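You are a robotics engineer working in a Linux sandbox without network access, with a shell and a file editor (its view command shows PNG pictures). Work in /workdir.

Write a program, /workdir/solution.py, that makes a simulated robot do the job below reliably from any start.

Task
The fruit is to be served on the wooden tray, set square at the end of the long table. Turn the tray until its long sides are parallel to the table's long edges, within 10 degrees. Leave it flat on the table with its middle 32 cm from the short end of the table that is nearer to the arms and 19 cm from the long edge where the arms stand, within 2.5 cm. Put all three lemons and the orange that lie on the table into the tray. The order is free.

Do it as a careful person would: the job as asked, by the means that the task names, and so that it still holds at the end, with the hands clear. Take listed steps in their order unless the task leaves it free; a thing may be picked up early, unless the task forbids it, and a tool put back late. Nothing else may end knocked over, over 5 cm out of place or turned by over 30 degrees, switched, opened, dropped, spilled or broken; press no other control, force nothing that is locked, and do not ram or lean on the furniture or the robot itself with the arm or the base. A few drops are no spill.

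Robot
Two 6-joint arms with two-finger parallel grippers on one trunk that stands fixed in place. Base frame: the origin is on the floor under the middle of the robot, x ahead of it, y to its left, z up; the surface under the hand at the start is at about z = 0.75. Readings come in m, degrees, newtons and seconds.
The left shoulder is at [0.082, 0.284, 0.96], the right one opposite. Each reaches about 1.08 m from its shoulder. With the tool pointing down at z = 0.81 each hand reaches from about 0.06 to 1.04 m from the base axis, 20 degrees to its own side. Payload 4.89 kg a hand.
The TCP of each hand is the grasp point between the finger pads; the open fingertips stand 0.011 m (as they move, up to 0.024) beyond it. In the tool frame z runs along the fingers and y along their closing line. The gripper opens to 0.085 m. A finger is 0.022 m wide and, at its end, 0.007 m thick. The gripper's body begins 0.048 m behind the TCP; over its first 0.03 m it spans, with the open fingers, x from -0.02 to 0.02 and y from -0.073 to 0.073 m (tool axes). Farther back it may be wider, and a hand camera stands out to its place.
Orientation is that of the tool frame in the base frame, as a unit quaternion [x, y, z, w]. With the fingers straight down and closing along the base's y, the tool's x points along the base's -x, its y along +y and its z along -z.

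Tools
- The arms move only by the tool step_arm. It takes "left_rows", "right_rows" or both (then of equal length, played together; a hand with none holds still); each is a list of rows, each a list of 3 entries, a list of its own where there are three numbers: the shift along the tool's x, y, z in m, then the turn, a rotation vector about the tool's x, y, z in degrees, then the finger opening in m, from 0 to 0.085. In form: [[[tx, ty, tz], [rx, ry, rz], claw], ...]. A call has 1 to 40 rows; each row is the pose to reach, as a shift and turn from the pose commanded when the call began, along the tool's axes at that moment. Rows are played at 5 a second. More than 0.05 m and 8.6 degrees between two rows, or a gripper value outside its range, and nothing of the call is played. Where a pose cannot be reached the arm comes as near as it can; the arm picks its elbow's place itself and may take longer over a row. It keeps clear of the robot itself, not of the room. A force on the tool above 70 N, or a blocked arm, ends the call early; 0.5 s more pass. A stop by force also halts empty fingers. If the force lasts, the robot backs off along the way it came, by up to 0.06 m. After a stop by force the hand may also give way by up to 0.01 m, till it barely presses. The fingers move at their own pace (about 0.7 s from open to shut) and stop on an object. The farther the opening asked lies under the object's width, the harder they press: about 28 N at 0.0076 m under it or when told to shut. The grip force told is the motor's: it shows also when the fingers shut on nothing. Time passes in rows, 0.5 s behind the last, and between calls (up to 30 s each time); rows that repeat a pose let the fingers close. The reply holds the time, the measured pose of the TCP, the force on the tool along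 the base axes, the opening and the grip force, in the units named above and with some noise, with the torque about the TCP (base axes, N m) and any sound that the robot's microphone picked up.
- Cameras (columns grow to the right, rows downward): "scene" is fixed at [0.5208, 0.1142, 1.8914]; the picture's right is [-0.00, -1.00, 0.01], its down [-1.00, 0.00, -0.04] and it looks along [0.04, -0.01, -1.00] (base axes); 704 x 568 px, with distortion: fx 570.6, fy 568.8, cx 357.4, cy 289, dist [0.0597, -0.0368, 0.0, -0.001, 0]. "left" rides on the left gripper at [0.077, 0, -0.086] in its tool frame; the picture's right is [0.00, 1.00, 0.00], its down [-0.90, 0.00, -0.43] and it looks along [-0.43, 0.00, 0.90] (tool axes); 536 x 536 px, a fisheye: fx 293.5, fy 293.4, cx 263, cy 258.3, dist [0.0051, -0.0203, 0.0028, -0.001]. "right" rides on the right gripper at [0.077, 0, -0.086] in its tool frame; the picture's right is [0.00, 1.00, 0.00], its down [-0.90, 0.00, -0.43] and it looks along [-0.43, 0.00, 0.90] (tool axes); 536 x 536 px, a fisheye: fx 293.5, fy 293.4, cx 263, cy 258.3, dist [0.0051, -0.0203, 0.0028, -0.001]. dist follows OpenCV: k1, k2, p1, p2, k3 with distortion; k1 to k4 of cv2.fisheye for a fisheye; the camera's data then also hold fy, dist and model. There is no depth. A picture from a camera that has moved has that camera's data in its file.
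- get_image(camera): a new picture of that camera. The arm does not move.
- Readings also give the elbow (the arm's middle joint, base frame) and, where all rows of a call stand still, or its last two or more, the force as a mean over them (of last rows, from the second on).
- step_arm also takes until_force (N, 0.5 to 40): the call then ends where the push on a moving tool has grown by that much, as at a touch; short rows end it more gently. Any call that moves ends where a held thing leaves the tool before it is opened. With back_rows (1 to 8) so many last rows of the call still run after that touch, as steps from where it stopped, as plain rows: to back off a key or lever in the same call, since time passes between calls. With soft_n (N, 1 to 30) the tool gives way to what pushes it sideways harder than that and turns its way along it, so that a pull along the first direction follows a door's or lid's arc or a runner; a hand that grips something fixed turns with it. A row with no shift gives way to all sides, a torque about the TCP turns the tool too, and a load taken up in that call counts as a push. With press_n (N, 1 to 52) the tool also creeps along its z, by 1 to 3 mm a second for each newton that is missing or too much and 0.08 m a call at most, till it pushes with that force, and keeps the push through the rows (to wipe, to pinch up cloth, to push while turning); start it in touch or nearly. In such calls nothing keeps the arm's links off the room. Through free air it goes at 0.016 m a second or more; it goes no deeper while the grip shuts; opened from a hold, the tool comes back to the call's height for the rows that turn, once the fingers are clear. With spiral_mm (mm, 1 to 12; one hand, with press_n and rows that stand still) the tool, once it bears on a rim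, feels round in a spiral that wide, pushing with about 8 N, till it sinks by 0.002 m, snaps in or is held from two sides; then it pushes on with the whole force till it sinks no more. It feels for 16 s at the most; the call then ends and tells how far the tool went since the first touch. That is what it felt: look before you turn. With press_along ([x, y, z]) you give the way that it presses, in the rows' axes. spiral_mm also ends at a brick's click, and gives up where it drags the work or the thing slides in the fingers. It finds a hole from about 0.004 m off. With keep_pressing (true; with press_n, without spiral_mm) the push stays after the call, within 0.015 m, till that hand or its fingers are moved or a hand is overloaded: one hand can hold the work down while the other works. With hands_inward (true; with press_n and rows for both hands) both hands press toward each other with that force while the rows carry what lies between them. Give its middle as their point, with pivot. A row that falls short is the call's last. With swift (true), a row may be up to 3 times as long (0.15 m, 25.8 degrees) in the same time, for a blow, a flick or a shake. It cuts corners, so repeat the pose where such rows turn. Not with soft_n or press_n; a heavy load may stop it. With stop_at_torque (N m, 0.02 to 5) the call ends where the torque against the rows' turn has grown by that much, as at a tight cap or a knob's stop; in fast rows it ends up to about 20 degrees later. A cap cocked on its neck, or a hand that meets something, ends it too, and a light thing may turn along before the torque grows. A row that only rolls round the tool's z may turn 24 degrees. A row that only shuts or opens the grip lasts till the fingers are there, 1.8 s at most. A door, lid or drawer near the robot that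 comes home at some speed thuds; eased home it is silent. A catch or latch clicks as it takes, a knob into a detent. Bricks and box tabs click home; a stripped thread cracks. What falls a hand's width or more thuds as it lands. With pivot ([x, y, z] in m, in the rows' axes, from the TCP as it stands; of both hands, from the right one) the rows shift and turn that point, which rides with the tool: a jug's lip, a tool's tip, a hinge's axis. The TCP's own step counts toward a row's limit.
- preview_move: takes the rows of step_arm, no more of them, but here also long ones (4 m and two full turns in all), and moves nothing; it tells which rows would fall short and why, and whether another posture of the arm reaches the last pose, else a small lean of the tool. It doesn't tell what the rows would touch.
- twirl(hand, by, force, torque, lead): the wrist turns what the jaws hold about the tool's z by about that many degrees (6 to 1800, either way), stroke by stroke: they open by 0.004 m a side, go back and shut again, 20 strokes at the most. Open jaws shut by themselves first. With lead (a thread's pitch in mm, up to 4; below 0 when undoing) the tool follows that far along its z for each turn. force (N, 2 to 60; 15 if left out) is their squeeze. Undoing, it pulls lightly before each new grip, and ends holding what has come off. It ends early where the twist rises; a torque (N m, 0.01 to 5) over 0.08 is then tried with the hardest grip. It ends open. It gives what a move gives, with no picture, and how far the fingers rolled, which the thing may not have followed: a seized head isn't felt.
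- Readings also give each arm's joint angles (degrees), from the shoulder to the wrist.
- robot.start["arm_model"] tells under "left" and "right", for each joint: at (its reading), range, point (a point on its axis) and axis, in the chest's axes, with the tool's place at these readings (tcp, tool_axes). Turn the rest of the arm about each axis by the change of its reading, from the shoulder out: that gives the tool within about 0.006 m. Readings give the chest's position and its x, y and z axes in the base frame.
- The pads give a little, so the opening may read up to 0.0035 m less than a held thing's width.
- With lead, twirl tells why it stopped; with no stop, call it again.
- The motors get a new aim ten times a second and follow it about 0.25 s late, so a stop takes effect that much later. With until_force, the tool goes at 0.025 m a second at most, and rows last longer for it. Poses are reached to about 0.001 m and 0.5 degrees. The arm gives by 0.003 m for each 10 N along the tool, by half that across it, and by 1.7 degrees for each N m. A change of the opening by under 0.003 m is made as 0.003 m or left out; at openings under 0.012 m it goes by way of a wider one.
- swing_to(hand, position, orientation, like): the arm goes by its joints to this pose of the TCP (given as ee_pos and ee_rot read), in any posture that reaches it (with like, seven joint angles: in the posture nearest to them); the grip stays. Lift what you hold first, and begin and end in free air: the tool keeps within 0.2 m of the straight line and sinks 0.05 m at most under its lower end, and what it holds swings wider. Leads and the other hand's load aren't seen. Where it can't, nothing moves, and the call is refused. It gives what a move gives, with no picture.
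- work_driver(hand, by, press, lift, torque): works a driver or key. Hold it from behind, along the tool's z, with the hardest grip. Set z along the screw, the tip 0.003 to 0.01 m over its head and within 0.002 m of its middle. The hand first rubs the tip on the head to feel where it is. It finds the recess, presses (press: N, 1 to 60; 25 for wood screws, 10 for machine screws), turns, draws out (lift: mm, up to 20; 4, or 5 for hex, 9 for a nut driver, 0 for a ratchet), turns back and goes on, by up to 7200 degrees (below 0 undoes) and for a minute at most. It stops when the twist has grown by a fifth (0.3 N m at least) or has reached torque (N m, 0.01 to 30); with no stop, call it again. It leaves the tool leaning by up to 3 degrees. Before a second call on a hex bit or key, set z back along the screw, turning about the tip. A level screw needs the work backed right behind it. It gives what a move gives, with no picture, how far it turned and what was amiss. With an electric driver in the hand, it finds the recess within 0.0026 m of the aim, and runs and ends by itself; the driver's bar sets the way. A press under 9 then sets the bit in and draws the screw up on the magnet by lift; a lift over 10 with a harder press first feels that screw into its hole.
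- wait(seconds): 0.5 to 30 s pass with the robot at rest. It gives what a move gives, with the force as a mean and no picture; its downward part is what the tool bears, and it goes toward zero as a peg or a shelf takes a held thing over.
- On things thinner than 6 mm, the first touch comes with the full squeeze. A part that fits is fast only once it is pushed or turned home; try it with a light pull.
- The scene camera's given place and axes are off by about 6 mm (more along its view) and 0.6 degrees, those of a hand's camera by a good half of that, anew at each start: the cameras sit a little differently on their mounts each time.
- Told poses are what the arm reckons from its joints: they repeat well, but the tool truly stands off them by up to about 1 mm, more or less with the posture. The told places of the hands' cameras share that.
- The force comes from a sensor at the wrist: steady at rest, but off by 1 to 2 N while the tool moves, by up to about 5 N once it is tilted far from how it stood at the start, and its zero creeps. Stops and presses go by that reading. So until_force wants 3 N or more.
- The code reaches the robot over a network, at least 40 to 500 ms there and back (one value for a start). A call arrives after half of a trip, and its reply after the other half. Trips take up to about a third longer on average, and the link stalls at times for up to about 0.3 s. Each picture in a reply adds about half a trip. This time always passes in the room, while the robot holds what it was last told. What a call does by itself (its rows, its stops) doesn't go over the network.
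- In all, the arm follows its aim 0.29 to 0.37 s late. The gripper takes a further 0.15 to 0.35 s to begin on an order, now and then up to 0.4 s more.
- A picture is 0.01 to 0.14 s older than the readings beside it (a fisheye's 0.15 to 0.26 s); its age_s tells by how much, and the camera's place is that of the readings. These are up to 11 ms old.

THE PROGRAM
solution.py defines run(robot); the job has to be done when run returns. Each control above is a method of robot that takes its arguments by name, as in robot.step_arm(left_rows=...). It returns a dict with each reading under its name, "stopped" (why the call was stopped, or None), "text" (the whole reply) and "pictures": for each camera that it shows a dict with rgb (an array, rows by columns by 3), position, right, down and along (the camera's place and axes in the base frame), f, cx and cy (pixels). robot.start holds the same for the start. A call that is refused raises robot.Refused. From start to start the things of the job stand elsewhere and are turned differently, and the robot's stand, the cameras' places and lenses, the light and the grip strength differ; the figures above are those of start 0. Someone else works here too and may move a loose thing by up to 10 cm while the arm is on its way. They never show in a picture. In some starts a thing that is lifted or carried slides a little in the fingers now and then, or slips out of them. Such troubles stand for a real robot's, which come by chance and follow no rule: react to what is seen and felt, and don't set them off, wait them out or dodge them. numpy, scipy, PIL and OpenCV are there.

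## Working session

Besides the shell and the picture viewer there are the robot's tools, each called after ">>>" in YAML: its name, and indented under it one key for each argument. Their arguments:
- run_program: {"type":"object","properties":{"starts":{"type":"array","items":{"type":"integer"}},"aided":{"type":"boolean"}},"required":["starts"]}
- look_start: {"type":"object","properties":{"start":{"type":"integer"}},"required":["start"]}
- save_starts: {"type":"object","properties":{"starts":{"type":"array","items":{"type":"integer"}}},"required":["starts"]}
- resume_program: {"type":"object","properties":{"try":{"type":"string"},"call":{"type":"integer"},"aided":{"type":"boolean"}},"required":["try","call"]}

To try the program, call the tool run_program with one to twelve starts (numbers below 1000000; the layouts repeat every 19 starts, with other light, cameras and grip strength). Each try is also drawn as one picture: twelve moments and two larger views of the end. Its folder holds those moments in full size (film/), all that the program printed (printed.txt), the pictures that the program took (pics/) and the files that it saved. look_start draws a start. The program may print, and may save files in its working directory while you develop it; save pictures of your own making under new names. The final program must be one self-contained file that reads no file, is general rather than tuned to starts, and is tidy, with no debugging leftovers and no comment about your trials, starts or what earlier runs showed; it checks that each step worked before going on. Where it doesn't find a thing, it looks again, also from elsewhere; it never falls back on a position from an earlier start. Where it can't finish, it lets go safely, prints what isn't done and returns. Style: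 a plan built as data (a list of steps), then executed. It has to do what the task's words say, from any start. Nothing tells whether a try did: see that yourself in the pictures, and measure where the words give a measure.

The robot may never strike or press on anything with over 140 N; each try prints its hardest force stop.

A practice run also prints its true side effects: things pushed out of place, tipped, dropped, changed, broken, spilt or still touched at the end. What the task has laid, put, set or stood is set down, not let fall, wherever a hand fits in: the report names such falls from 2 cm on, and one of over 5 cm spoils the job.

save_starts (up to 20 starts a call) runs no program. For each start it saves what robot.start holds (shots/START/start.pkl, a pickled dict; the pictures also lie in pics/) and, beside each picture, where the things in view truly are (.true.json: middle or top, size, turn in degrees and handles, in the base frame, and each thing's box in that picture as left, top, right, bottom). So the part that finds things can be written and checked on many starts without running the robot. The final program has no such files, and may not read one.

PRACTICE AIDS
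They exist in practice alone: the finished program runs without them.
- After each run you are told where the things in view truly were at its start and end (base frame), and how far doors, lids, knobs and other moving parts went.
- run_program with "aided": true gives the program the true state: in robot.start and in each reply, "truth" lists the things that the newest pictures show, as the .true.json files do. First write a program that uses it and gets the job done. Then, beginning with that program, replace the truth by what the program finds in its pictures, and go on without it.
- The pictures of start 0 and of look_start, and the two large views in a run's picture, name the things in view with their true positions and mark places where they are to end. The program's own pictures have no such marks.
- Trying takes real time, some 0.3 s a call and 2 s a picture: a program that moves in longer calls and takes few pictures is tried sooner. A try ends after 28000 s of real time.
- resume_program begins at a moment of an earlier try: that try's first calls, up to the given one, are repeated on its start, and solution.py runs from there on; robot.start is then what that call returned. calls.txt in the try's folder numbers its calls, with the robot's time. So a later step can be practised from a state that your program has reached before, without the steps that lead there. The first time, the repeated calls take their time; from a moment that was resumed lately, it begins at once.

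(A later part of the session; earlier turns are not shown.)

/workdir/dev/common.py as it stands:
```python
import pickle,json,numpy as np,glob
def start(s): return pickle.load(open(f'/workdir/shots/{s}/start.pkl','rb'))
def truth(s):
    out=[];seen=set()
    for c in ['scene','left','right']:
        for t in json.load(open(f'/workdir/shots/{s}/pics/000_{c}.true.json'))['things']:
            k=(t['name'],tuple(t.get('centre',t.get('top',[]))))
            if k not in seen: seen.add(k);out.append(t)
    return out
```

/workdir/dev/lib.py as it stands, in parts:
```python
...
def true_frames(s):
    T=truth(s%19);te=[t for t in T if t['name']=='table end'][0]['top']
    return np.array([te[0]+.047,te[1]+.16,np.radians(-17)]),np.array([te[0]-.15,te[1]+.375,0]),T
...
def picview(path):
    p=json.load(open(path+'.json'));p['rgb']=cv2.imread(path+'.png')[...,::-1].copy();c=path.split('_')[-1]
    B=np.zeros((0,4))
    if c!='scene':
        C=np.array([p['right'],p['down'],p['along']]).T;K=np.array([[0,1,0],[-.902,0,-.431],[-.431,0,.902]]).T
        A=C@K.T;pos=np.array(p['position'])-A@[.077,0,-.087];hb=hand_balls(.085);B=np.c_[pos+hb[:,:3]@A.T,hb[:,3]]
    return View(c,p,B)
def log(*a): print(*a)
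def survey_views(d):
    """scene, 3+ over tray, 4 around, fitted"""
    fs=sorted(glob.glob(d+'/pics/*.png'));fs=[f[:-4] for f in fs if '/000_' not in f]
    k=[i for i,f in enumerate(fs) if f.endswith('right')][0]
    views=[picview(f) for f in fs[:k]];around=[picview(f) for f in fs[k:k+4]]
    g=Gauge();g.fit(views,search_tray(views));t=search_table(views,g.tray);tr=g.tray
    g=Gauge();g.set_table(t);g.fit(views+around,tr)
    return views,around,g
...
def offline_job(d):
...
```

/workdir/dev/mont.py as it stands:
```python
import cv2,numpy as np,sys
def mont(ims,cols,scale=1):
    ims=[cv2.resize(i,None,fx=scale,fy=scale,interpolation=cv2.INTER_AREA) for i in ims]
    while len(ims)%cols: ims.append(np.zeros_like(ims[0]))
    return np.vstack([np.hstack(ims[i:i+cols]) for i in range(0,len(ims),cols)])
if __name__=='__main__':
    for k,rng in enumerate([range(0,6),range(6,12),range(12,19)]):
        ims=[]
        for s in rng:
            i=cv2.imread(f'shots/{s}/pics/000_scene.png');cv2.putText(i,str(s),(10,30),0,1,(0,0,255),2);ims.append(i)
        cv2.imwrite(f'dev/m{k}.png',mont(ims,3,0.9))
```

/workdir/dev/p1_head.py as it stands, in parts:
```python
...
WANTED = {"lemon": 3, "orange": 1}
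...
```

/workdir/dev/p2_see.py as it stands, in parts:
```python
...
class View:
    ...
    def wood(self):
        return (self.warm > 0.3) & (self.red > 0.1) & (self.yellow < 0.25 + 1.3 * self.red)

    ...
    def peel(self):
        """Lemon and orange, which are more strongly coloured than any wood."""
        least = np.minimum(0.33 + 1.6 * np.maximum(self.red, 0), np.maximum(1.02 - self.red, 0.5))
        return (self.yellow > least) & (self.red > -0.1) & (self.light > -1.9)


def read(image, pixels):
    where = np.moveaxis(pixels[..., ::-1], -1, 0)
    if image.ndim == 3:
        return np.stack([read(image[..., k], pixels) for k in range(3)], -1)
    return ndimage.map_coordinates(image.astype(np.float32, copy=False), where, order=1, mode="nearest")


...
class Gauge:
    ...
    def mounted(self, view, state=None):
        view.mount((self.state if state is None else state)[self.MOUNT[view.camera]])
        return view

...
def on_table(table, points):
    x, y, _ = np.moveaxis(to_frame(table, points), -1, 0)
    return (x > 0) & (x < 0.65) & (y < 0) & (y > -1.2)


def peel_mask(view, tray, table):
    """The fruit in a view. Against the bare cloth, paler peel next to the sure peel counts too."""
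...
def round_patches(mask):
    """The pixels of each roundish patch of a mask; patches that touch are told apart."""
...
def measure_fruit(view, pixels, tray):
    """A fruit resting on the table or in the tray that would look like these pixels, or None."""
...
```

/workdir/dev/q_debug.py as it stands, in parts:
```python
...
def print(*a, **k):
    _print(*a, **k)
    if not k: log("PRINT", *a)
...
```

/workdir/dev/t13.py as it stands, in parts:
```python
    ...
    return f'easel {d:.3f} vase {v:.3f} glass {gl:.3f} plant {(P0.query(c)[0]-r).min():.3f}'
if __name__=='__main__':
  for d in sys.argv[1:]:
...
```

```bash
cd /workdir; grep -l " close .*False" runs/01[234]_*/log.txt; cat > dev/t20.py <<'E'
from lib import *
import sys
d='/workdir/runs/014_start63'
j,views,around=offline_job(d)
j.room.tray=np.array([0.7212,0.2743,-0.0696])
v=j.gauge.mounted(picview(d+'/pics/088_right'))
m=peel_mask(v,j.room.tray,j.room.table)
im=v.picture['rgb'][...,::-1].copy()
im2=im.copy();im2[m]=(255,0,0)
for px in round_patches(m):
    print(len(px),px.mean(0),measure_fruit(v,px,j.room.tray))
w=cv2.imread(d+'/pics/092_right.png')
cv2.imwrite('/workdir/dev/a.png',np.hstack([im,im2,w]))
E
cd dev; python t20.py
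```

```text
runs/014_start63/log.txt
runs/014_start64/log.txt
1606 [257.87920299 217.7135741 ] Fruit(kind='lemon', centre=array([ 0.62124654, -0.24598955,  0.76725684]), radius=0.021, heading=np.float64(1.4835298641951802), in_tray=False, whole=False, distance=np.float64(0.21914111709476541))
946 [288.77061311 234.67230444] None
858 [235.06993007 243.53379953] None
2242 [ 62.79348796 293.82337199] Fruit(kind='lemon', centre=array([ 0.81508845, -0.21285049,  0.7736995 ]), radius=0.023699502423446178, heading=np.float64(5.410520681182422), in_tray=False, whole=True, distance=np.float64(0.4646879180527643))
```

View /workdir/dev/a.png

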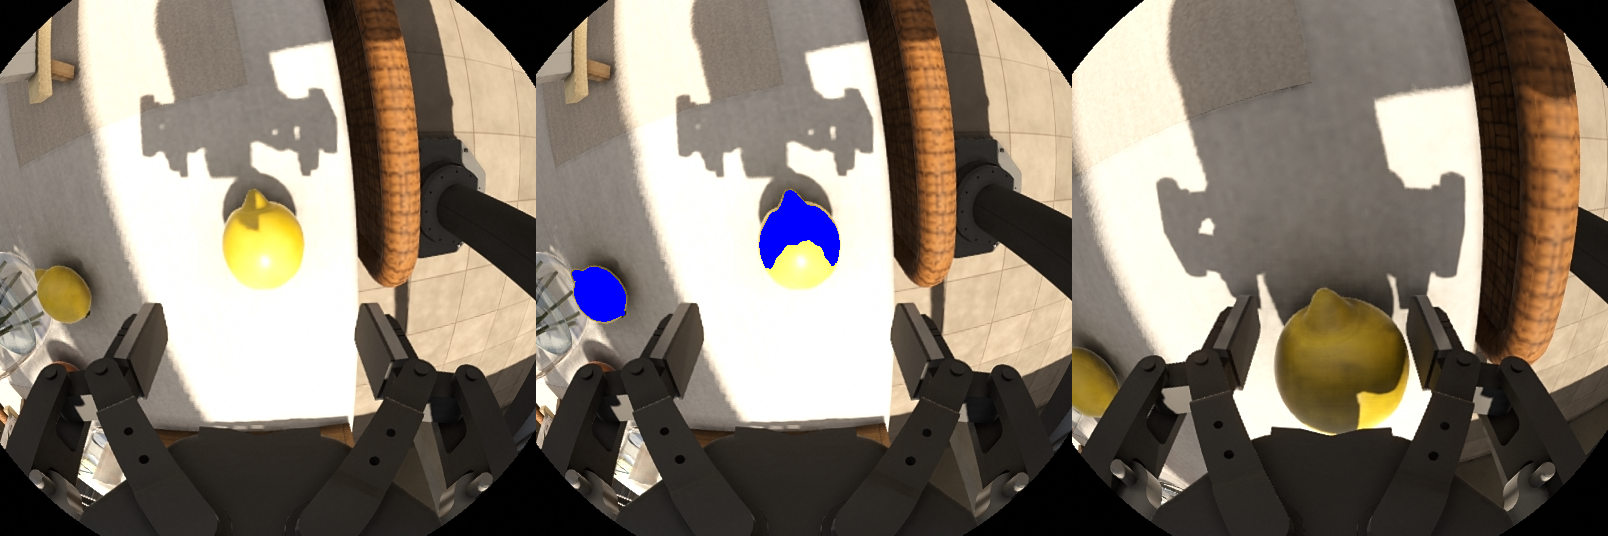

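```bash
cd /workdir; cat > dev/t21.py <<'E'
from lib import *
v=picview('/workdir/runs/014_start63/pics/088_right')
np.set_printoptions(linewidth=200,precision=2,suppress=True)
print(v.picture['rgb'][230:300:4,255].T);print(v.warm[230:300:4,255]);print(v.red[230:300:4,255])
print(v.picture['rgb'][270,215:315:5].T);print(v.warm[270,215:315:5])
print(v.picture['rgb'][200,100:220:8].T);print(v.warm[200,100:220:8])
E
cd dev; python t21.py; cat ../runs/014_start64/log.txt | sed -n 14,22p | cut -c1-200; ls ../runs/014_start64/pics | grep png | tr '\n' ' '; cat t6.py; cat t15.py
```

```text
[[222 255 255 255 255 255 255 255 255 255 255 255 254 255 254 255 254 255]
 [184 248 251 253 255 255 255 254 255 255 255 255 255 255 254 255 254 255]
 [ 49  83  92  96 103 116 132 147 154 155 151 152 148 156 162 236 250 252]]
[ 1.1   0.8   0.7   0.65  0.59  0.47  0.35  0.24  0.2   0.19  0.22  0.22  0.23  0.19  0.13 -0.2  -0.28 -0.29]
[ 0.06 -0.08 -0.1  -0.11 -0.11 -0.11 -0.11 -0.11 -0.11 -0.11 -0.11 -0.11 -0.11 -0.11 -0.11 -0.11 -0.11 -0.11]
[[255 255 254 255 255 255 255 255 255 255 255 254 255 255 255 255 254 255 254 255]
 [255 255 255 254 255 255 255 255 255 255 255 255 255 254 255 255 254 254 254 255]
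 [243 240 234 173 116 122 130 138 151 169 176 161 152 147 144 131 120 238 245 251]]
[-0.25 -0.24 -0.21  0.08  0.47  0.42  0.36  0.31  0.22  0.1   0.07  0.15  0.21  0.24  0.26  0.36  0.4  -0.21 -0.26 -0.28]
[[146 189 255 255 255 254 255 255 255 255 255 255 255 255 255]
 [138 177 250 255 255 254 255 255 255 255 255 255 255 255 255]
 [129 160 229 255 255 253 253 253 254 253 255 255 254 247 250]]
[-0.18 -0.14 -0.19 -0.29 -0.3  -0.29 -0.29 -0.29 -0.29 -0.29 -0.3  -0.29 -0.29 -0.27 -0.27]
 141.9  held 11.2 0.0444 0.0491 [-0.1, 0.6, 3.1] [ 0.584 -0.04   0.777]
 149.6  held 11.1 0.0444 0.0491 [0.3, -0.8, -0.9] [0.617 0.36  0.799]
 152.3    STOP stopped in row 10 (left hand): touch [-0.1, 0.6, 0.4] [-0.1, 0.0, -0.3]
 152.3  held 11.0 0.0444 0.0491 [-0.1, 0.6, 0.4] [0.617 0.36  0.786]
 159.2  grasp lemon [ 0.57  -0.233  0.778] 0.028 265 [0.6 0.5] right 0.083 [75.  0.] [0.67 0.24] [60.  0.]
 167.0  see tray [ 0.6706  0.2776 -0.0703]
 167.0  close [ 0.5685 -0.2341  0.7776] 0.0276 105 False
 167.0  grasp lemon [ 0.569 -0.234  0.778] 0.0276 105 [0.4] right 0.081 [-70.   0.] [0.67 0.23] [-60.   0.]
 192.6  held 12.4 0.0502 0.0547 [-0.4, -0.2, 3.2] [ 0.569 -0.234  0.778]
000_left.png 000_right.png 000_scene.png 006_scene.png 008_left.png 011_left.png 013_left.png 017_right.png 020_right.png 022_right.png 026_left.png 029_left.png 031_left.png 034_scene.png 039_scene.png 040_left.png 041_right.png 060_left.png 063_left.png 065_scene.png 067_left.png 068_scene.png 070_left.png 088_right.png 089_scene.png 093_right.png 110_left.png 111_scene.png 114_left.png 130_left.png 131_scene.png 133_left.png 147_left.png 149_left.png 151_scene.png import lib
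from lib import *
np.set_printoptions(precision=1,suppress=True,linewidth=160)
k=np.array([1000,1000,57.3])
for n in list(range(19,31))+[38]:
    tt,tb,T=true_frames(n)
    V=load(f'../runs/004_start{n}')[1] if n<38 else {a:picview('../runs/005_start38/pics/'+k) for a,k in(('S','004_scene'),('L1','006_left'),('L2','009_left'))}
    o=[]
    for keys in (['S','L1','L2'],[k for k in ['S','L1','L2','left'] if k in V]):
        vs=[V[c] for c in keys]
        g=Gauge();[g.mounted(v) for v in vs];ok=g.fit(vs,search_tray(vs))
        f=search_table(vs,g.tray)
        o.append('None' if f is None else f'{ok} {(f-tb)*k} {np.array(lib.DBG)*100}')
    print(n,*o,sep=' | ')
from lib import *
import collections
np.set_printoptions(precision=1,suppress=True,linewidth=200)
G=collections.defaultdict(list)
for n in range(19,31):
    V,g,off,T=fitted(n);T=[t for t in T if t['name'] in WANTED]
    for k,v in V.items():
        for px in round_patches(peel_mask(v,g.tray,g.table)):
            f=measure_fruit(v,px,g.tray)
            if f is None or not(f.in_tray or on_table(g.table,f.centre)):continue
            t=min(T,key=lambda t:np.linalg.norm(f.centre-t['centre']));e=(f.centre-t['centre'])*1000
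            red=np.percentile(v.red[px[:,1],px[:,0]],70)
            if np.linalg.norm(e)>20 or t['name']!=f.kind:print('BAD',n,k,f.kind,np.round(f.centre-off,3).tolist(),f.whole,f.in_tray,e,round(red,2));continue
            G[k,f.kind,f.whole].append([*e[:2],(f.radius-t['size'][1]/2)*1000,np.degrees(half_turns_off(f.heading-np.radians(t['yaw'])))*(f.kind=='lemon'),red*10])
for k in sorted(G):a=np.array(G[k]);print(k,len(a),a.mean(0),a.std(0),'red',a[:,4].min().round(1),a[:,4].max().round(1))
```

```bash
cd /workdir; cat > dev/t22.py <<'E'
from lib import *
crops=[];n=0
for f in sorted(glob.glob('/workdir/runs/01[234]_*/pics/*.png')):
    rgb=cv2.GaussianBlur(cv2.imread(f)[...,::-1].astype('f4'),(0,0),.8);n+=1
    g=ndimage.binary_opening((rgb[...,:2].min(2)>238)&(rgb[...,2]<195),np.ones((3,3)))
    L,k=ndimage.label(g)
    if not k: continue
    for i,b in enumerate(ndimage.find_objects(L),1):
        m=L[b]==i
        if m.sum()<25: continue
        B=rgb[b][...,2][m];cy,cx=(b[0].start+b[0].stop)//2,(b[1].start+b[1].stop)//2
        im=np.pad(rgb[...,::-1].astype('u1'),((50,50),(50,50),(0,0)))[cy:cy+100,cx:cx+100].copy()
        cv2.putText(im,f"{f.split('/')[-3][-2:]} {f.split('/')[-1][:5]}",(0,10),0,.35,(255,0,0));cv2.putText(im,f"{m.sum()} {np.percentile(B,10):.0f} {np.median(B):.0f}",(0,96),0,.35,(255,0,0))
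        crops.append((m.sum(),im))
print(n,len(crops))
crops=[c[1] for c in sorted(crops,key=lambda c:-c[0])]
crops=crops[:64]+crops[64::max(1,(len(crops)-64)//64)][:64]
while len(crops)%16:crops.append(crops[0]*0)
cv2.imwrite('a.png',np.vstack([np.hstack(crops[i:i+16]) for i in range(0,len(crops),16)]))
E
cd dev; python t22.py
```

```text
972 367
```

View /workdir/dev/a.png

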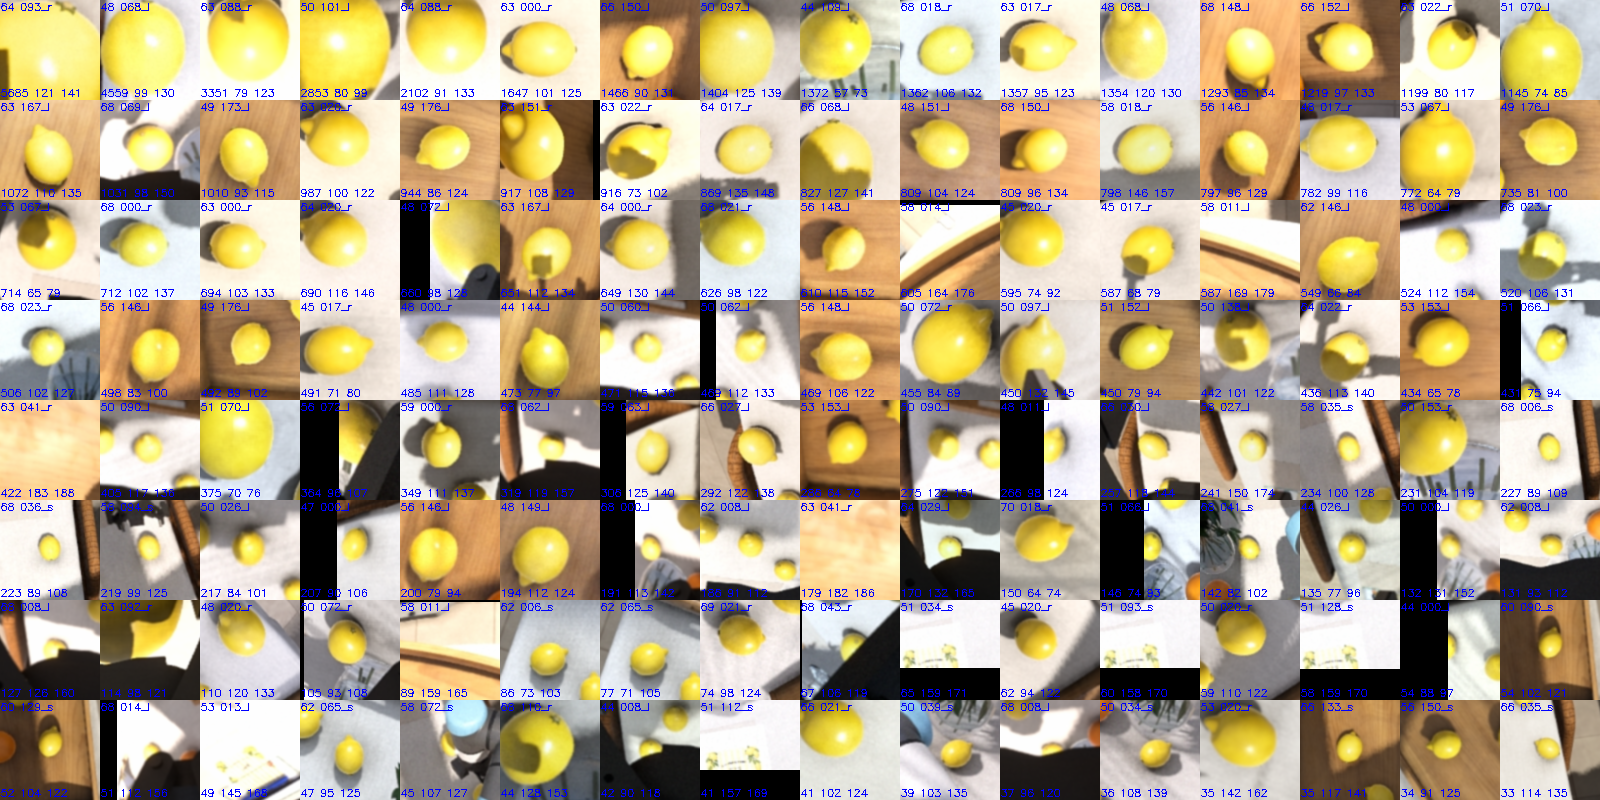

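```bash
cd /workdir/dev; cp -r . /tmp/dev_bak_c3 2>/dev/null; cat > t23.py <<'E'
from lib import *
import collections,re,ast
from multiprocessing import Pool
np.set_printoptions(precision=1,suppress=True,linewidth=200)
def one(d):
    L=[l for l in open(d+'/log.txt') if l.split()[1]=='look']
    P=[ast.literal_eval(l[l.index('[('):]) for l in L]
    trays=[np.array(re.findall(r'\[([^\]]*)\]',l)[0].split(),float) for l in L]
    views,around,g=survey_views(d)
    known=P[1]+P[-1];out=[]
    fs=sorted(glob.glob(d+'/pics/*.png'))
    for f in fs:
        n=int(f.split('/')[-1][:3])
        if n==0: continue
        v=g.mounted(picview(f[:-4]))
        if v.camera!='scene' and v.origin[2]<0.93: continue
        tray=trays[0] if n<46 else trays[-1]
        for px in round_patches(peel_mask(v,tray,g.table)):
            fr=measure_fruit(v,px,tray)
            if fr is None or not(fr.in_tray or on_table(g.table,fr.centre)):continue
            k=min(known,key=lambda k:np.linalg.norm(fr.centre[:2]-k[1]));e=np.linalg.norm(fr.centre[:2]-k[1])*1000
            out.append((f[14:],k[0],fr.kind[0],fr.whole,fr.in_tray,e,fr.radius,np.percentile(v.red[px[:,1],px[:,0]],70),fr.centre))
    return out
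if __name__=='__main__':
    with Pool(4) as p: R=sum(p.map(one,sorted(glob.glob('/workdir/runs/01[34]_*'))),[])
    for w in (True,False):
        a=[r for r in R if r[3]==w];e=np.array([r[5] for r in a]);print('whole',w,len(a),np.percentile(e,[50,90,99]))
    for k in 'lo':
        a=[r for r in R if r[1]==k and r[5]<15];print(k,'red',np.percentile([r[7]*100 for r in a],[0,1,5,95,99,100]))
    for r in R:
        if (r[3] and r[5]>10) or r[5]>30 or r[1]!=r[2]: print(r[:5],np.round(r[5:8],3).tolist(),np.round(r[8],2).tolist())
E
nproc; time python t23.py
python - <<'E'
import re
p='/workdir/dev/p2_see.py';s=open(p).read()
s=s.replace('''        """Lemon and orange, which are more strongly coloured than any wood."""
        least = np.minimum(0.33 + 1.6 * np.maximum(self.red, 0), np.maximum(1.02 - self.red, 0.5))
        return (self.yellow > least) & (self.red > -0.1) & (self.light > -1.9)
''','''        """Lemon and orange, which are more strongly coloured than any wood, even where the sun bleaches them."""
        least = np.minimum(0.33 + 1.6 * np.maximum(self.red, 0), np.maximum(1.02 - self.red, 0.5))
        glare = (self.rgb[..., :2].min(2) > 238) & (self.rgb[..., 2] < 180)
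        return glare | ((self.yellow > least) & (self.red > -0.1) & (self.light > -1.9))
''')
open(p,'w').write(s)
E
echo NEW; python t23.py; python t20.py
```

```text
2
whole True 1414 [ 2.   6.8 12.4]
whole False 273 [ 8.7 24.6 79. ]
l red [-5.1  1.1  6.1 17.3 20.7 25.2]
o red [38.5 41.2 43.2 58.4 62.1 64.3]
('013_start51/pics/008_left.png', 'o', 'o', False, False) [32.724, 0.029, 0.461] [0.98, -0.16, 0.77]
('013_start51/pics/022_right.png', 'l', 'l', True, False) [10.766, 0.025, 0.128] [0.86, -0.27, 0.77]
('013_start51/pics/029_left.png', 'o', 'o', False, False) [34.183, 0.029, 0.454] [0.98, -0.16, 0.77]
('013_start51/pics/044_right.png', 'o', 'o', False, False) [53.909, 0.029, 0.541] [0.97, -0.19, 0.77]
('013_start51/pics/071_scene.png', 'l', 'l', True, False) [14.267, 0.023, 0.061] [0.68, -0.1, 0.77]
('013_start52/pics/045_right.png', 'o', 'o', False, False) [30.447, 0.029, 0.524] [0.92, -0.17, 0.78]
('013_start53/pics/006_scene.png', 'l', 'l', True, False) [11.331, 0.03, 0.078] [0.62, -0.28, 0.78]
('013_start53/pics/017_right.png', 'l', 'l', True, False) [10.031, 0.029, 0.153] [0.62, -0.28, 0.78]
('013_start53/pics/022_right.png', 'l', 'l', True, False) [10.976, 0.028, 0.119] [0.62, -0.28, 0.78]
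('013_start53/pics/026_left.png', 'l', 'o', False, True) [33.574, 0.029, 0.504] [0.74, 0.07, 0.78]
('013_start53/pics/034_scene.png', 'l', 'l', True, False) [11.27, 0.03, 0.077] [0.62, -0.28, 0.78]
('013_start53/pics/041_right.png', 'o', 'o', False, False) [47.883, 0.029, 0.552] [0.93, -0.18, 0.77]
('013_start53/pics/065_scene.png', 'l', 'l', True, False) [10.815, 0.029, 0.076] [0.62, -0.28, 0.78]
('013_start53/pics/089_right.png', 'l', 'l', True, False) [10.987, 0.029, 0.113] [0.62, -0.28, 0.78]
('013_start53/pics/090_scene.png', 'l', 'l', True, False) [10.398, 0.029, 0.079] [0.62, -0.28, 0.78]
('013_start54/pics/006_scene.png', 'l', 'l', True, False) [15.19, 0.028, 0.121] [0.67, -0.22, 0.78]
('013_start54/pics/013_left.png', 'l', 'l', True, False) [14.956, 0.026, 0.122] [0.87, -0.22, 0.78]
('013_start54/pics/022_right.png', 'l', 'l', True, False) [10.728, 0.026, 0.15] [0.86, -0.22, 0.78]
('013_start54/pics/026_left.png', 'l', 'l', True, False) [13.176, 0.026, 0.143] [0.86, -0.22, 0.78]
('013_start54/pics/034_scene.png', 'l', 'l', True, False) [15.198, 0.028, 0.121] [0.67, -0.22, 0.78]
('013_start54/pics/041_right.png', 'o', 'o', False, False) [55.286, 0.029, 0.579] [0.98, -0.14, 0.77]
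('013_start54/pics/065_scene.png', 'l', 'l', True, False) [15.19, 0.028, 0.116] [0.67, -0.22, 0.78]
('013_start54/pics/088_scene.png', 'l', 'l', True, False) [14.871, 0.028, 0.12] [0.67, -0.22, 0.78]
('013_start55/pics/041_right.png', 'o', 'o', False, False) [82.028, 0.029, 0.462] [0.91, -0.2, 0.77]
('013_start56/pics/013_left.png', 'l', 'l', True, False) [12.672, 0.024, 0.138] [0.82, -0.22, 0.77]
('013_start56/pics/022_right.png', 'l', 'l', True, False) [10.033, 0.025, 0.14] [0.82, -0.22, 0.77]
('013_start56/pics/026_left.png', 'l', 'l', True, False) [12.423, 0.026, 0.13] [0.62, -0.24, 0.78]
('013_start56/pics/026_left.png', 'l', 'l', True, False) [10.029, 0.024, 0.147] [0.82, -0.22, 0.77]
('013_start56/pics/068_scene.png', 'l', 'l', True, False) [10.217, 0.022, 0.089] [0.68, -0.07, 0.77]
('013_start57/pics/013_left.png', 'l', 'l', True, False) [12.347, 0.024, 0.129] [0.82, -0.22, 0.77]
('013_start57/pics/026_left.png', 'l', 'l', True, False) [11.226, 0.024, 0.133] [0.81, -0.22, 0.77]
('013_start58/pics/014_left.png', 'l', 'o', False, True) [63.824, 0.029, 0.444] [0.66, 0.12, 0.79]
('013_start58/pics/018_right.png', 'l', 'l', True, False) [13.794, 0.029, -0.006] [0.67, -0.28, 0.78]
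('013_start58/pics/018_right.png', 'l', 'l', True, False) [10.519, 0.025, 0.069] [0.86, -0.26, 0.78]
('013_start58/pics/021_right.png', 'l', 'l', True, False) [12.019, 0.028, 0.111] [0.67, -0.28, 0.78]
('013_start58/pics/023_right.png', 'l', 'l', True, False) [15.376, 0.028, 0.101] [0.67, -0.28, 0.78]
('013_start58/pics/023_right.png', 'l', 'l', True, False) [10.583, 0.025, 0.112] [0.86, -0.26, 0.77]
('013_start58/pics/030_left.png', 'o', 'o', False, False) [34.459, 0.029, 0.457] [0.95, -0.18, 0.77]
('013_start58/pics/037_right.png', 'l', 'l', True, False) [13.952, 0.029, 0.001] [0.67, -0.28, 0.78]
('013_start58/pics/037_right.png', 'l', 'l', True, False) [10.162, 0.025, 0.077] [0.86, -0.26, 0.78]
('013_start58/pics/064_left.png', 'o', 'o', False, False) [31.187, 0.029, 0.46] [0.95, -0.17, 0.77]
('013_start58/pics/093_right.png', 'l', 'l', True, False) [11.619, 0.028, 0.095] [0.67, -0.28, 0.78]
('014_start59/pics/006_scene.png', 'l', 'l', True, False) [10.177, 0.028, 0.106] [0.65, -0.18, 0.78]
('014_start59/pics/013_left.png', 'l', 'l', False, False) [31.038, 0.021, 0.053] [0.88, -0.35, 0.77]
('014_start59/pics/017_right.png', 'l', 'l', True, False) [10.252, 0.028, 0.091] [0.65, -0.18, 0.78]
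('014_start59/pics/017_right.png', 'o', 'o', False, False) [53.066, 0.029, 0.386] [1.0, -0.2, 0.77]
('014_start59/pics/022_right.png', 'l', 'l', True, False) [10.018, 0.028, 0.073] [0.65, -0.18, 0.78]
('014_start59/pics/022_right.png', 'o', 'o', False, False) [62.091, 0.029, 0.379] [1.0, -0.22, 0.77]
('014_start59/pics/026_left.png', 'o', 'o', False, False) [40.796, 0.029, 0.338] [0.94, -0.23, 0.77]
('014_start59/pics/026_left.png', 'o', 'l', False, False) [48.63, 0.021, 0.285] [0.99, -0.22, 0.76]
('014_start59/pics/034_scene.png', 'l', 'l', True, False) [10.177, 0.028, 0.106] [0.65, -0.18, 0.78]
('014_start59/pics/065_scene.png', 'l', 'l', True, False) [10.208, 0.028, 0.107] [0.65, -0.18, 0.78]
('014_start59/pics/068_left.png', 'l', 'l', True, False) [10.66, 0.028, 0.176] [0.64, -0.18, 0.78]
('014_start61/pics/008_left.png', 'l', 'l', True, False) [14.071, 0.026, 0.11] [0.57, -0.29, 0.78]
('014_start61/pics/026_left.png', 'l', 'l', True, False) [11.629, 0.027, 0.129] [0.57, -0.29, 0.78]
('014_start61/pics/029_left.png', 'l', 'l', True, False) [14.281, 0.024, 0.094] [0.57, -0.29, 0.77]
('014_start61/pics/042_scene.png', 'l', 'l', True, False) [14.314, 0.021, 0.134] [0.57, -0.29, 0.77]
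('014_start61/pics/042_scene.png', 'l', 'l', True, False) [11.576, 0.022, 0.137] [0.6, -0.12, 0.77]
('014_start61/pics/044_right.png', 'o', 'o', False, False) [32.6, 0.029, 0.53] [0.86, -0.17, 0.78]
('014_start62/pics/041_right.png', 'o', 'o', False, False) [77.869, 0.029, 0.502] [1.0, -0.2, 0.77]
('014_start63/pics/150_left.png', 'l', 'l', True, True) [10.32, 0.027, 0.119] [0.67, 0.36, 0.79]
('014_start65/pics/041_right.png', 'o', 'o', False, False) [31.668, 0.029, 0.499] [0.87, -0.17, 0.78]
('014_start66/pics/042_right.png', 'o', 'o', False, False) [35.298, 0.029, 0.552] [0.92, -0.17, 0.78]
('014_start68/pics/014_left.png', 'l', 'o', False, True) [134.1, 0.029, 0.449] [0.65, 0.07, 0.78]
('014_start68/pics/027_left.png', 'l', 'o', False, True) [122.38, 0.029, 0.472] [0.66, 0.06, 0.78]
('014_start68/pics/111_scene.png', 'l', 'l', True, False) [10.508, 0.021, 0.05] [0.87, -0.32, 0.77]
('014_start69/pics/042_right.png', 'o', 'o', False, False) [65.377, 0.029, 0.464] [0.95, -0.19, 0.77]
('014_start70/pics/043_right.png', 'o', 'o', False, False) [33.475, 0.029, 0.509] [0.96, -0.17, 0.78]
NEW
whole True 1424 [ 2.   6.9 12.4]
whole False 273 [ 8.4 24.6 79. ]
l red [-7.   0.   5.9 17.3 20.7 25.2]
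o red [38.5 41.2 43.2 58.4 62.1 64.3]
('013_start51/pics/008_left.png', 'o', 'o', False, False) [32.724, 0.029, 0.461] [0.98, -0.16, 0.77]
('013_start51/pics/022_right.png', 'l', 'l', True, False) [10.766, 0.025, 0.128] [0.86, -0.27, 0.77]
('013_start51/pics/029_left.png', 'o', 'o', False, False) [34.183, 0.029, 0.454] [0.98, -0.16, 0.77]
('013_start51/pics/044_right.png', 'o', 'o', False, False) [53.909, 0.029, 0.541] [0.97, -0.19, 0.77]
('013_start51/pics/071_scene.png', 'l', 'l', True, False) [14.267, 0.023, 0.061] [0.68, -0.1, 0.77]
('013_start52/pics/045_right.png', 'o', 'o', False, False) [30.447, 0.029, 0.524] [0.92, -0.17, 0.78]
('013_start53/pics/006_scene.png', 'l', 'l', True, False) [11.331, 0.03, 0.078] [0.62, -0.28, 0.78]
('013_start53/pics/017_right.png', 'l', 'l', True, False) [10.031, 0.029, 0.153] [0.62, -0.28, 0.78]
('013_start53/pics/022_right.png', 'l', 'l', True, False) [10.976, 0.028, 0.119] [0.62, -0.28, 0.78]
('013_start53/pics/026_left.png', 'l', 'o', False, True) [33.574, 0.029, 0.504] [0.74, 0.07, 0.78]
('013_start53/pics/034_scene.png', 'l', 'l', True, False) [11.27, 0.03, 0.077] [0.62, -0.28, 0.78]
('013_start53/pics/041_right.png', 'o', 'o', False, False) [47.883, 0.029, 0.552] [0.93, -0.18, 0.77]
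('013_start53/pics/065_scene.png', 'l', 'l', True, False) [10.815, 0.029, 0.076] [0.62, -0.28, 0.78]
('013_start53/pics/089_right.png', 'l', 'l', True, False) [10.987, 0.029, 0.113] [0.62, -0.28, 0.78]
('013_start53/pics/090_scene.png', 'l', 'l', True, False) [10.398, 0.029, 0.079] [0.62, -0.28, 0.78]
('013_start54/pics/006_scene.png', 'l', 'l', True, False) [15.19, 0.028, 0.121] [0.67, -0.22, 0.78]
('013_start54/pics/013_left.png', 'l', 'l', True, False) [14.956, 0.026, 0.122] [0.87, -0.22, 0.78]
('013_start54/pics/022_right.png', 'l', 'l', True, False) [10.728, 0.026, 0.15] [0.86, -0.22, 0.78]
('013_start54/pics/026_left.png', 'l', 'l', True, False) [13.176, 0.026, 0.143] [0.86, -0.22, 0.78]
('013_start54/pics/034_scene.png', 'l', 'l', True, False) [15.198, 0.028, 0.121] [0.67, -0.22, 0.78]
('013_start54/pics/041_right.png', 'o', 'o', False, False) [55.286, 0.029, 0.579] [0.98, -0.14, 0.77]
('013_start54/pics/065_scene.png', 'l', 'l', True, False) [15.19, 0.028, 0.116] [0.67, -0.22, 0.78]
('013_start54/pics/088_scene.png', 'l', 'l', True, False) [14.871, 0.028, 0.12] [0.67, -0.22, 0.78]
('013_start55/pics/041_right.png', 'o', 'o', False, False) [82.028, 0.029, 0.462] [0.91, -0.2, 0.77]
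('013_start56/pics/013_left.png', 'l', 'l', True, False) [12.853, 0.024, 0.138] [0.82, -0.22, 0.77]
('013_start56/pics/022_right.png', 'l', 'l', True, False) [10.033, 0.025, 0.14] [0.82, -0.22, 0.77]
('013_start56/pics/026_left.png', 'l', 'l', True, False) [12.423, 0.026, 0.13] [0.62, -0.24, 0.78]
('013_start56/pics/026_left.png', 'l', 'l', True, False) [10.029, 0.024, 0.147] [0.82, -0.22, 0.77]
('013_start56/pics/068_scene.png', 'l', 'l', True, False) [10.217, 0.022, 0.089] [0.68, -0.07, 0.77]
('013_start57/pics/013_left.png', 'l', 'l', True, False) [12.347, 0.024, 0.129] [0.82, -0.22, 0.77]
('013_start57/pics/026_left.png', 'l', 'l', True, False) [11.226, 0.024, 0.133] [0.81, -0.22, 0.77]
('013_start58/pics/006_scene.png', 'l', 'l', True, False) [10.638, 0.03, -0.011] [0.67, -0.28, 0.78]
('013_start58/pics/014_left.png', 'l', 'o', False, True) [63.824, 0.029, 0.444] [0.66, 0.12, 0.79]
('013_start58/pics/018_right.png', 'l', 'l', True, False) [13.794, 0.029, -0.006] [0.67, -0.28, 0.78]
('013_start58/pics/018_right.png', 'l', 'l', True, False) [10.519, 0.025, 0.069] [0.86, -0.26, 0.78]
('013_start58/pics/021_right.png', 'l', 'l', True, False) [12.019, 0.028, 0.111] [0.67, -0.28, 0.78]
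('013_start58/pics/023_right.png', 'l', 'l', True, False) [15.376, 0.028, 0.101] [0.67, -0.28, 0.78]
('013_start58/pics/023_right.png', 'l', 'l', True, False) [10.583, 0.025, 0.112] [0.86, -0.26, 0.77]
('013_start58/pics/030_left.png', 'o', 'o', False, False) [34.459, 0.029, 0.457] [0.95, -0.18, 0.77]
('013_start58/pics/035_scene.png', 'l', 'l', True, False) [10.734, 0.03, -0.016] [0.67, -0.28, 0.78]
('013_start58/pics/037_right.png', 'l', 'l', True, False) [13.952, 0.029, 0.001] [0.67, -0.28, 0.78]
('013_start58/pics/037_right.png', 'l', 'l', True, False) [10.162, 0.025, 0.077] [0.86, -0.26, 0.78]
('013_start58/pics/064_left.png', 'o', 'o', False, False) [31.187, 0.029, 0.46] [0.95, -0.17, 0.77]
('013_start58/pics/069_scene.png', 'l', 'l', True, False) [10.662, 0.03, -0.012] [0.67, -0.28, 0.78]
('013_start58/pics/093_right.png', 'l', 'l', True, False) [11.619, 0.028, 0.095] [0.67, -0.28, 0.78]
('013_start58/pics/094_scene.png', 'l', 'l', True, False) [10.564, 0.03, 0.002] [0.67, -0.28, 0.78]
('014_start59/pics/006_scene.png', 'l', 'l', True, False) [10.177, 0.028, 0.106] [0.65, -0.18, 0.78]
('014_start59/pics/013_left.png', 'l', 'l', False, False) [31.038, 0.021, 0.053] [0.88, -0.35, 0.77]
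('014_start59/pics/017_right.png', 'l', 'l', True, False) [10.252, 0.028, 0.091] [0.65, -0.18, 0.78]
('014_start59/pics/017_right.png', 'o', 'o', False, False) [53.066, 0.029, 0.386] [1.0, -0.2, 0.77]
('014_start59/pics/022_right.png', 'l', 'l', True, False) [10.018, 0.028, 0.073] [0.65, -0.18, 0.78]
('014_start59/pics/022_right.png', 'o', 'o', False, False) [62.091, 0.029, 0.379] [1.0, -0.22, 0.77]
('014_start59/pics/026_left.png', 'o', 'o', False, False) [40.796, 0.029, 0.338] [0.94, -0.23, 0.77]
('014_start59/pics/026_left.png', 'o', 'l', False, False) [48.63, 0.021, 0.285] [0.99, -0.22, 0.76]
('014_start59/pics/034_scene.png', 'l', 'l', True, False) [10.177, 0.028, 0.106] [0.65, -0.18, 0.78]
('014_start59/pics/065_scene.png', 'l', 'l', True, False) [10.208, 0.028, 0.107] [0.65, -0.18, 0.78]
('014_start59/pics/068_left.png', 'l', 'l', True, False) [10.714, 0.028, 0.176] [0.64, -0.18, 0.78]
('014_start61/pics/008_left.png', 'l', 'l', True, False) [14.071, 0.026, 0.11] [0.57, -0.29, 0.78]
('014_start61/pics/026_left.png', 'l', 'l', True, False) [11.629, 0.027, 0.129] [0.57, -0.29, 0.78]
('014_start61/pics/029_left.png', 'l', 'l', True, False) [14.281, 0.024, 0.094] [0.57, -0.29, 0.77]
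('014_start61/pics/042_scene.png', 'l', 'l', True, False) [14.314, 0.021, 0.134] [0.57, -0.29, 0.77]
('014_start61/pics/042_scene.png', 'l', 'l', True, False) [11.576, 0.022, 0.137] [0.6, -0.12, 0.77]
('014_start61/pics/044_right.png', 'o', 'o', False, False) [32.6, 0.029, 0.53] [0.86, -0.17, 0.78]
('014_start62/pics/041_right.png', 'o', 'o', False, False) [77.869, 0.029, 0.502] [1.0, -0.2, 0.77]
('014_start63/pics/150_left.png', 'l', 'l', True, True) [10.32, 0.027, 0.119] [0.67, 0.36, 0.79]
('014_start65/pics/041_right.png', 'o', 'o', False, False) [31.668, 0.029, 0.499] [0.87, -0.17, 0.78]
('014_start66/pics/042_right.png', 'o', 'o', False, False) [35.298, 0.029, 0.552] [0.92, -0.17, 0.78]
('014_start68/pics/014_left.png', 'l', 'o', False, True) [134.1, 0.029, 0.449] [0.65, 0.07, 0.78]
('014_start68/pics/027_left.png', 'l', 'o', False, True) [122.38, 0.029, 0.472] [0.66, 0.06, 0.78]
('014_start68/pics/111_scene.png', 'l', 'l', True, False) [10.508, 0.021, 0.05] [0.87, -0.32, 0.77]
('014_start69/pics/042_right.png', 'o', 'o', False, False) [65.377, 0.029, 0.464] [0.95, -0.19, 0.77]
('014_start70/pics/043_right.png', 'o', 'o', False, False) [33.475, 0.029, 0.509] [0.96, -0.17, 0.78]
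5710 [262.79702277 243.59859895] Fruit(kind='lemon', centre=array([ 0.62047133, -0.23072195,  0.77800752]), radius=0.028007521226104726, heading=np.float64(4.71238898038469), in_tray=False, whole=True, distance=np.float64(0.22053809277574152))
2242 [ 62.79348796 293.82337199] Fruit(kind='lemon', centre=array([ 0.81508845, -0.21285049,  0.7736995 ]), radius=0.023699502423446178, heading=np.float64(5.410520681182422), in_tray=False, whole=True, distance=np.float64(0.4646879180527643))
real	0m18.898s
user	0m35.864s
sys	0m0.958s
```

```bash
cd /workdir/dev; cat > t24.py <<'E'
from lib import *
ims=[]
for d,n in (('013_start53','026_left'),('013_start58','014_left'),('014_start68','027_left')):
    d='/workdir/runs/'+d;views,around,g=survey_views(d);v=g.mounted(picview(d+'/pics/'+n))
    im=v.picture['rgb'][...,::-1].copy()
    for px in round_patches(peel_mask(v,g.tray,g.table)):
        f=measure_fruit(v,px,g.tray)
        if f and f.in_tray:
            cv2.polylines(im,[cv2.convexHull(px.astype('i4'))],True,(255,0,0),1);print(len(px),f,np.median(v.yellow[px[:,1],px[:,0]]),np.median(v.light[px[:,1],px[:,0]]))
    ims.append(im)
cv2.imwrite('a.png',np.hstack(ims))
E
python t24.py
```

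```text
1073 Fruit(kind='orange', centre=array([0.73911934, 0.07447087, 0.78169718]), radius=0.029, heading=np.float64(0.0), in_tray=True, whole=False, distance=np.float64(0.37020907202812986)) 0.7302177 -1.4739729
583 Fruit(kind='orange', centre=array([0.65839479, 0.11644437, 0.78531572]), radius=0.029, heading=np.float64(0.0), in_tray=True, whole=False, distance=np.float64(0.8034682041988686)) 0.6650243 -0.8439286
1059 Fruit(kind='orange', centre=array([0.66373829, 0.06227581, 0.78069949]), radius=0.029, heading=np.float64(0.0), in_tray=True, whole=False, distance=np.float64(0.3724913005212344)) 0.6602347 -1.1057361
```

View /workdir/dev/a.png

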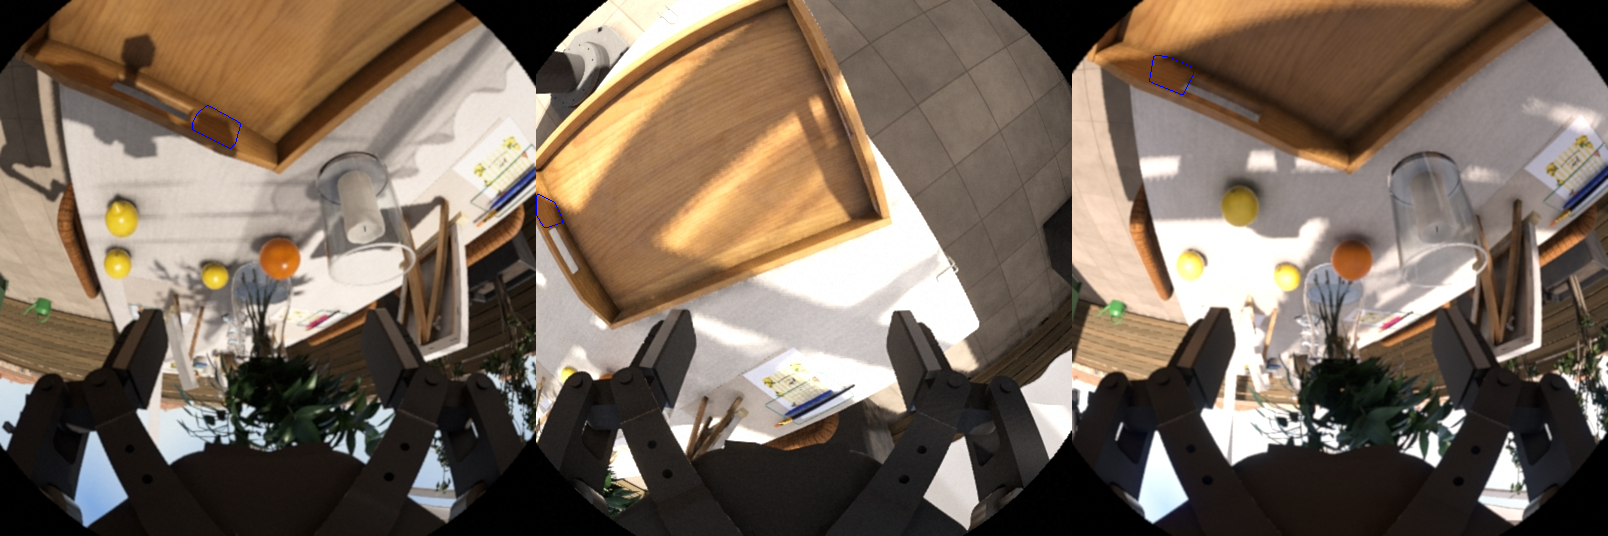

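```bash
cd /workdir/dev; cat > t25.py <<'E'
from lib import *
import re,ast
for d in sorted(glob.glob('/workdir/runs/01[234]_*')):
    n=int(d.split('start')[-1]);tt,tb,T=true_frames(n)
    T=[t for t in T if t['name'] in WANTED]
    L=open(d+'/log.txt').read().splitlines()
    C=[np.array(re.findall(r'\[([^\]]*)\]',l)[0].split(),float) for l in L if l.split()[1]=='close']
    tr=[np.array(re.findall(r'\[([^\]]*)\]',l)[0].split(),float) for l in L if l.split()[1]=='see'][0]
    print(n,[int(1000*min(np.linalg.norm(c[:2]-t['centre'][:2]) for t in T)) for c in C],np.round((tr-tt)*[1000,1000,57.3]))
E
python t25.py
```

```text
Traceback (most recent call last):
  File "/workdir/dev/t25.py", line 8, in <module>
    tr=[np.array(re.findall(r'\[([^\]]*)\]',l)[0].split(),float) for l in L if l.split()[1]=='see'][0]
       ~~~~~~~~~~~~~~~~~~~~~~~~~~~~~~~~~~~~~~~~~~~~~~~~~~~~~~~~~~~~~~~~~~~~~~~~~~~~~~~~~~~~~~~~~~~~^^^
IndexError: list index out of range
```

```bash
cd /workdir/dev; sed -i "s/01\[234\]_/01[34]_/" t25.py; python t25.py
```

```text
51 [4, 1, 2, 4] [-0.  0. -0.]
52 [2, 4, 7, 3] [0. 0. 0.]
53 [3, 4, 3, 5] [1. 1. 0.]
54 [4, 3, 4, 3] [0. 1. 0.]
55 [4, 3, 2, 3] [-0. -1.  0.]
56 [2, 3, 1, 3] [ 1. -1.  0.]
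57 [3, 1, 3, 5] [0. 1. 0.]
58 [3, 2, 5, 3] [-0. -1. -0.]
59 [3, 3, 3, 6] [-0.  2.  0.]
60 [2, 4, 4, 3] [0. 0. 0.]
61 [3, 3, 3, 1] [-1. -1.  0.]
62 [3, 2, 4, 3] [-1.  0.  0.]
63 [3, 12, 3, 4] [1. 1. 0.]
64 [3, 1, 3, 6] [0. 1. 0.]
65 [3, 2, 3, 3] [-1.  1.  0.]
66 [3, 3, 3, 6] [ 0. -0.  0.]
67 [2, 3, 5, 2] [-1. -1. -0.]
68 [2, 2, 4, 3] [-2. -2.  0.]
69 [3, 2, 4, 5] [-0.  1.  0.]
70 [3, 3, 5, 3] [0. 1. 0.]
```

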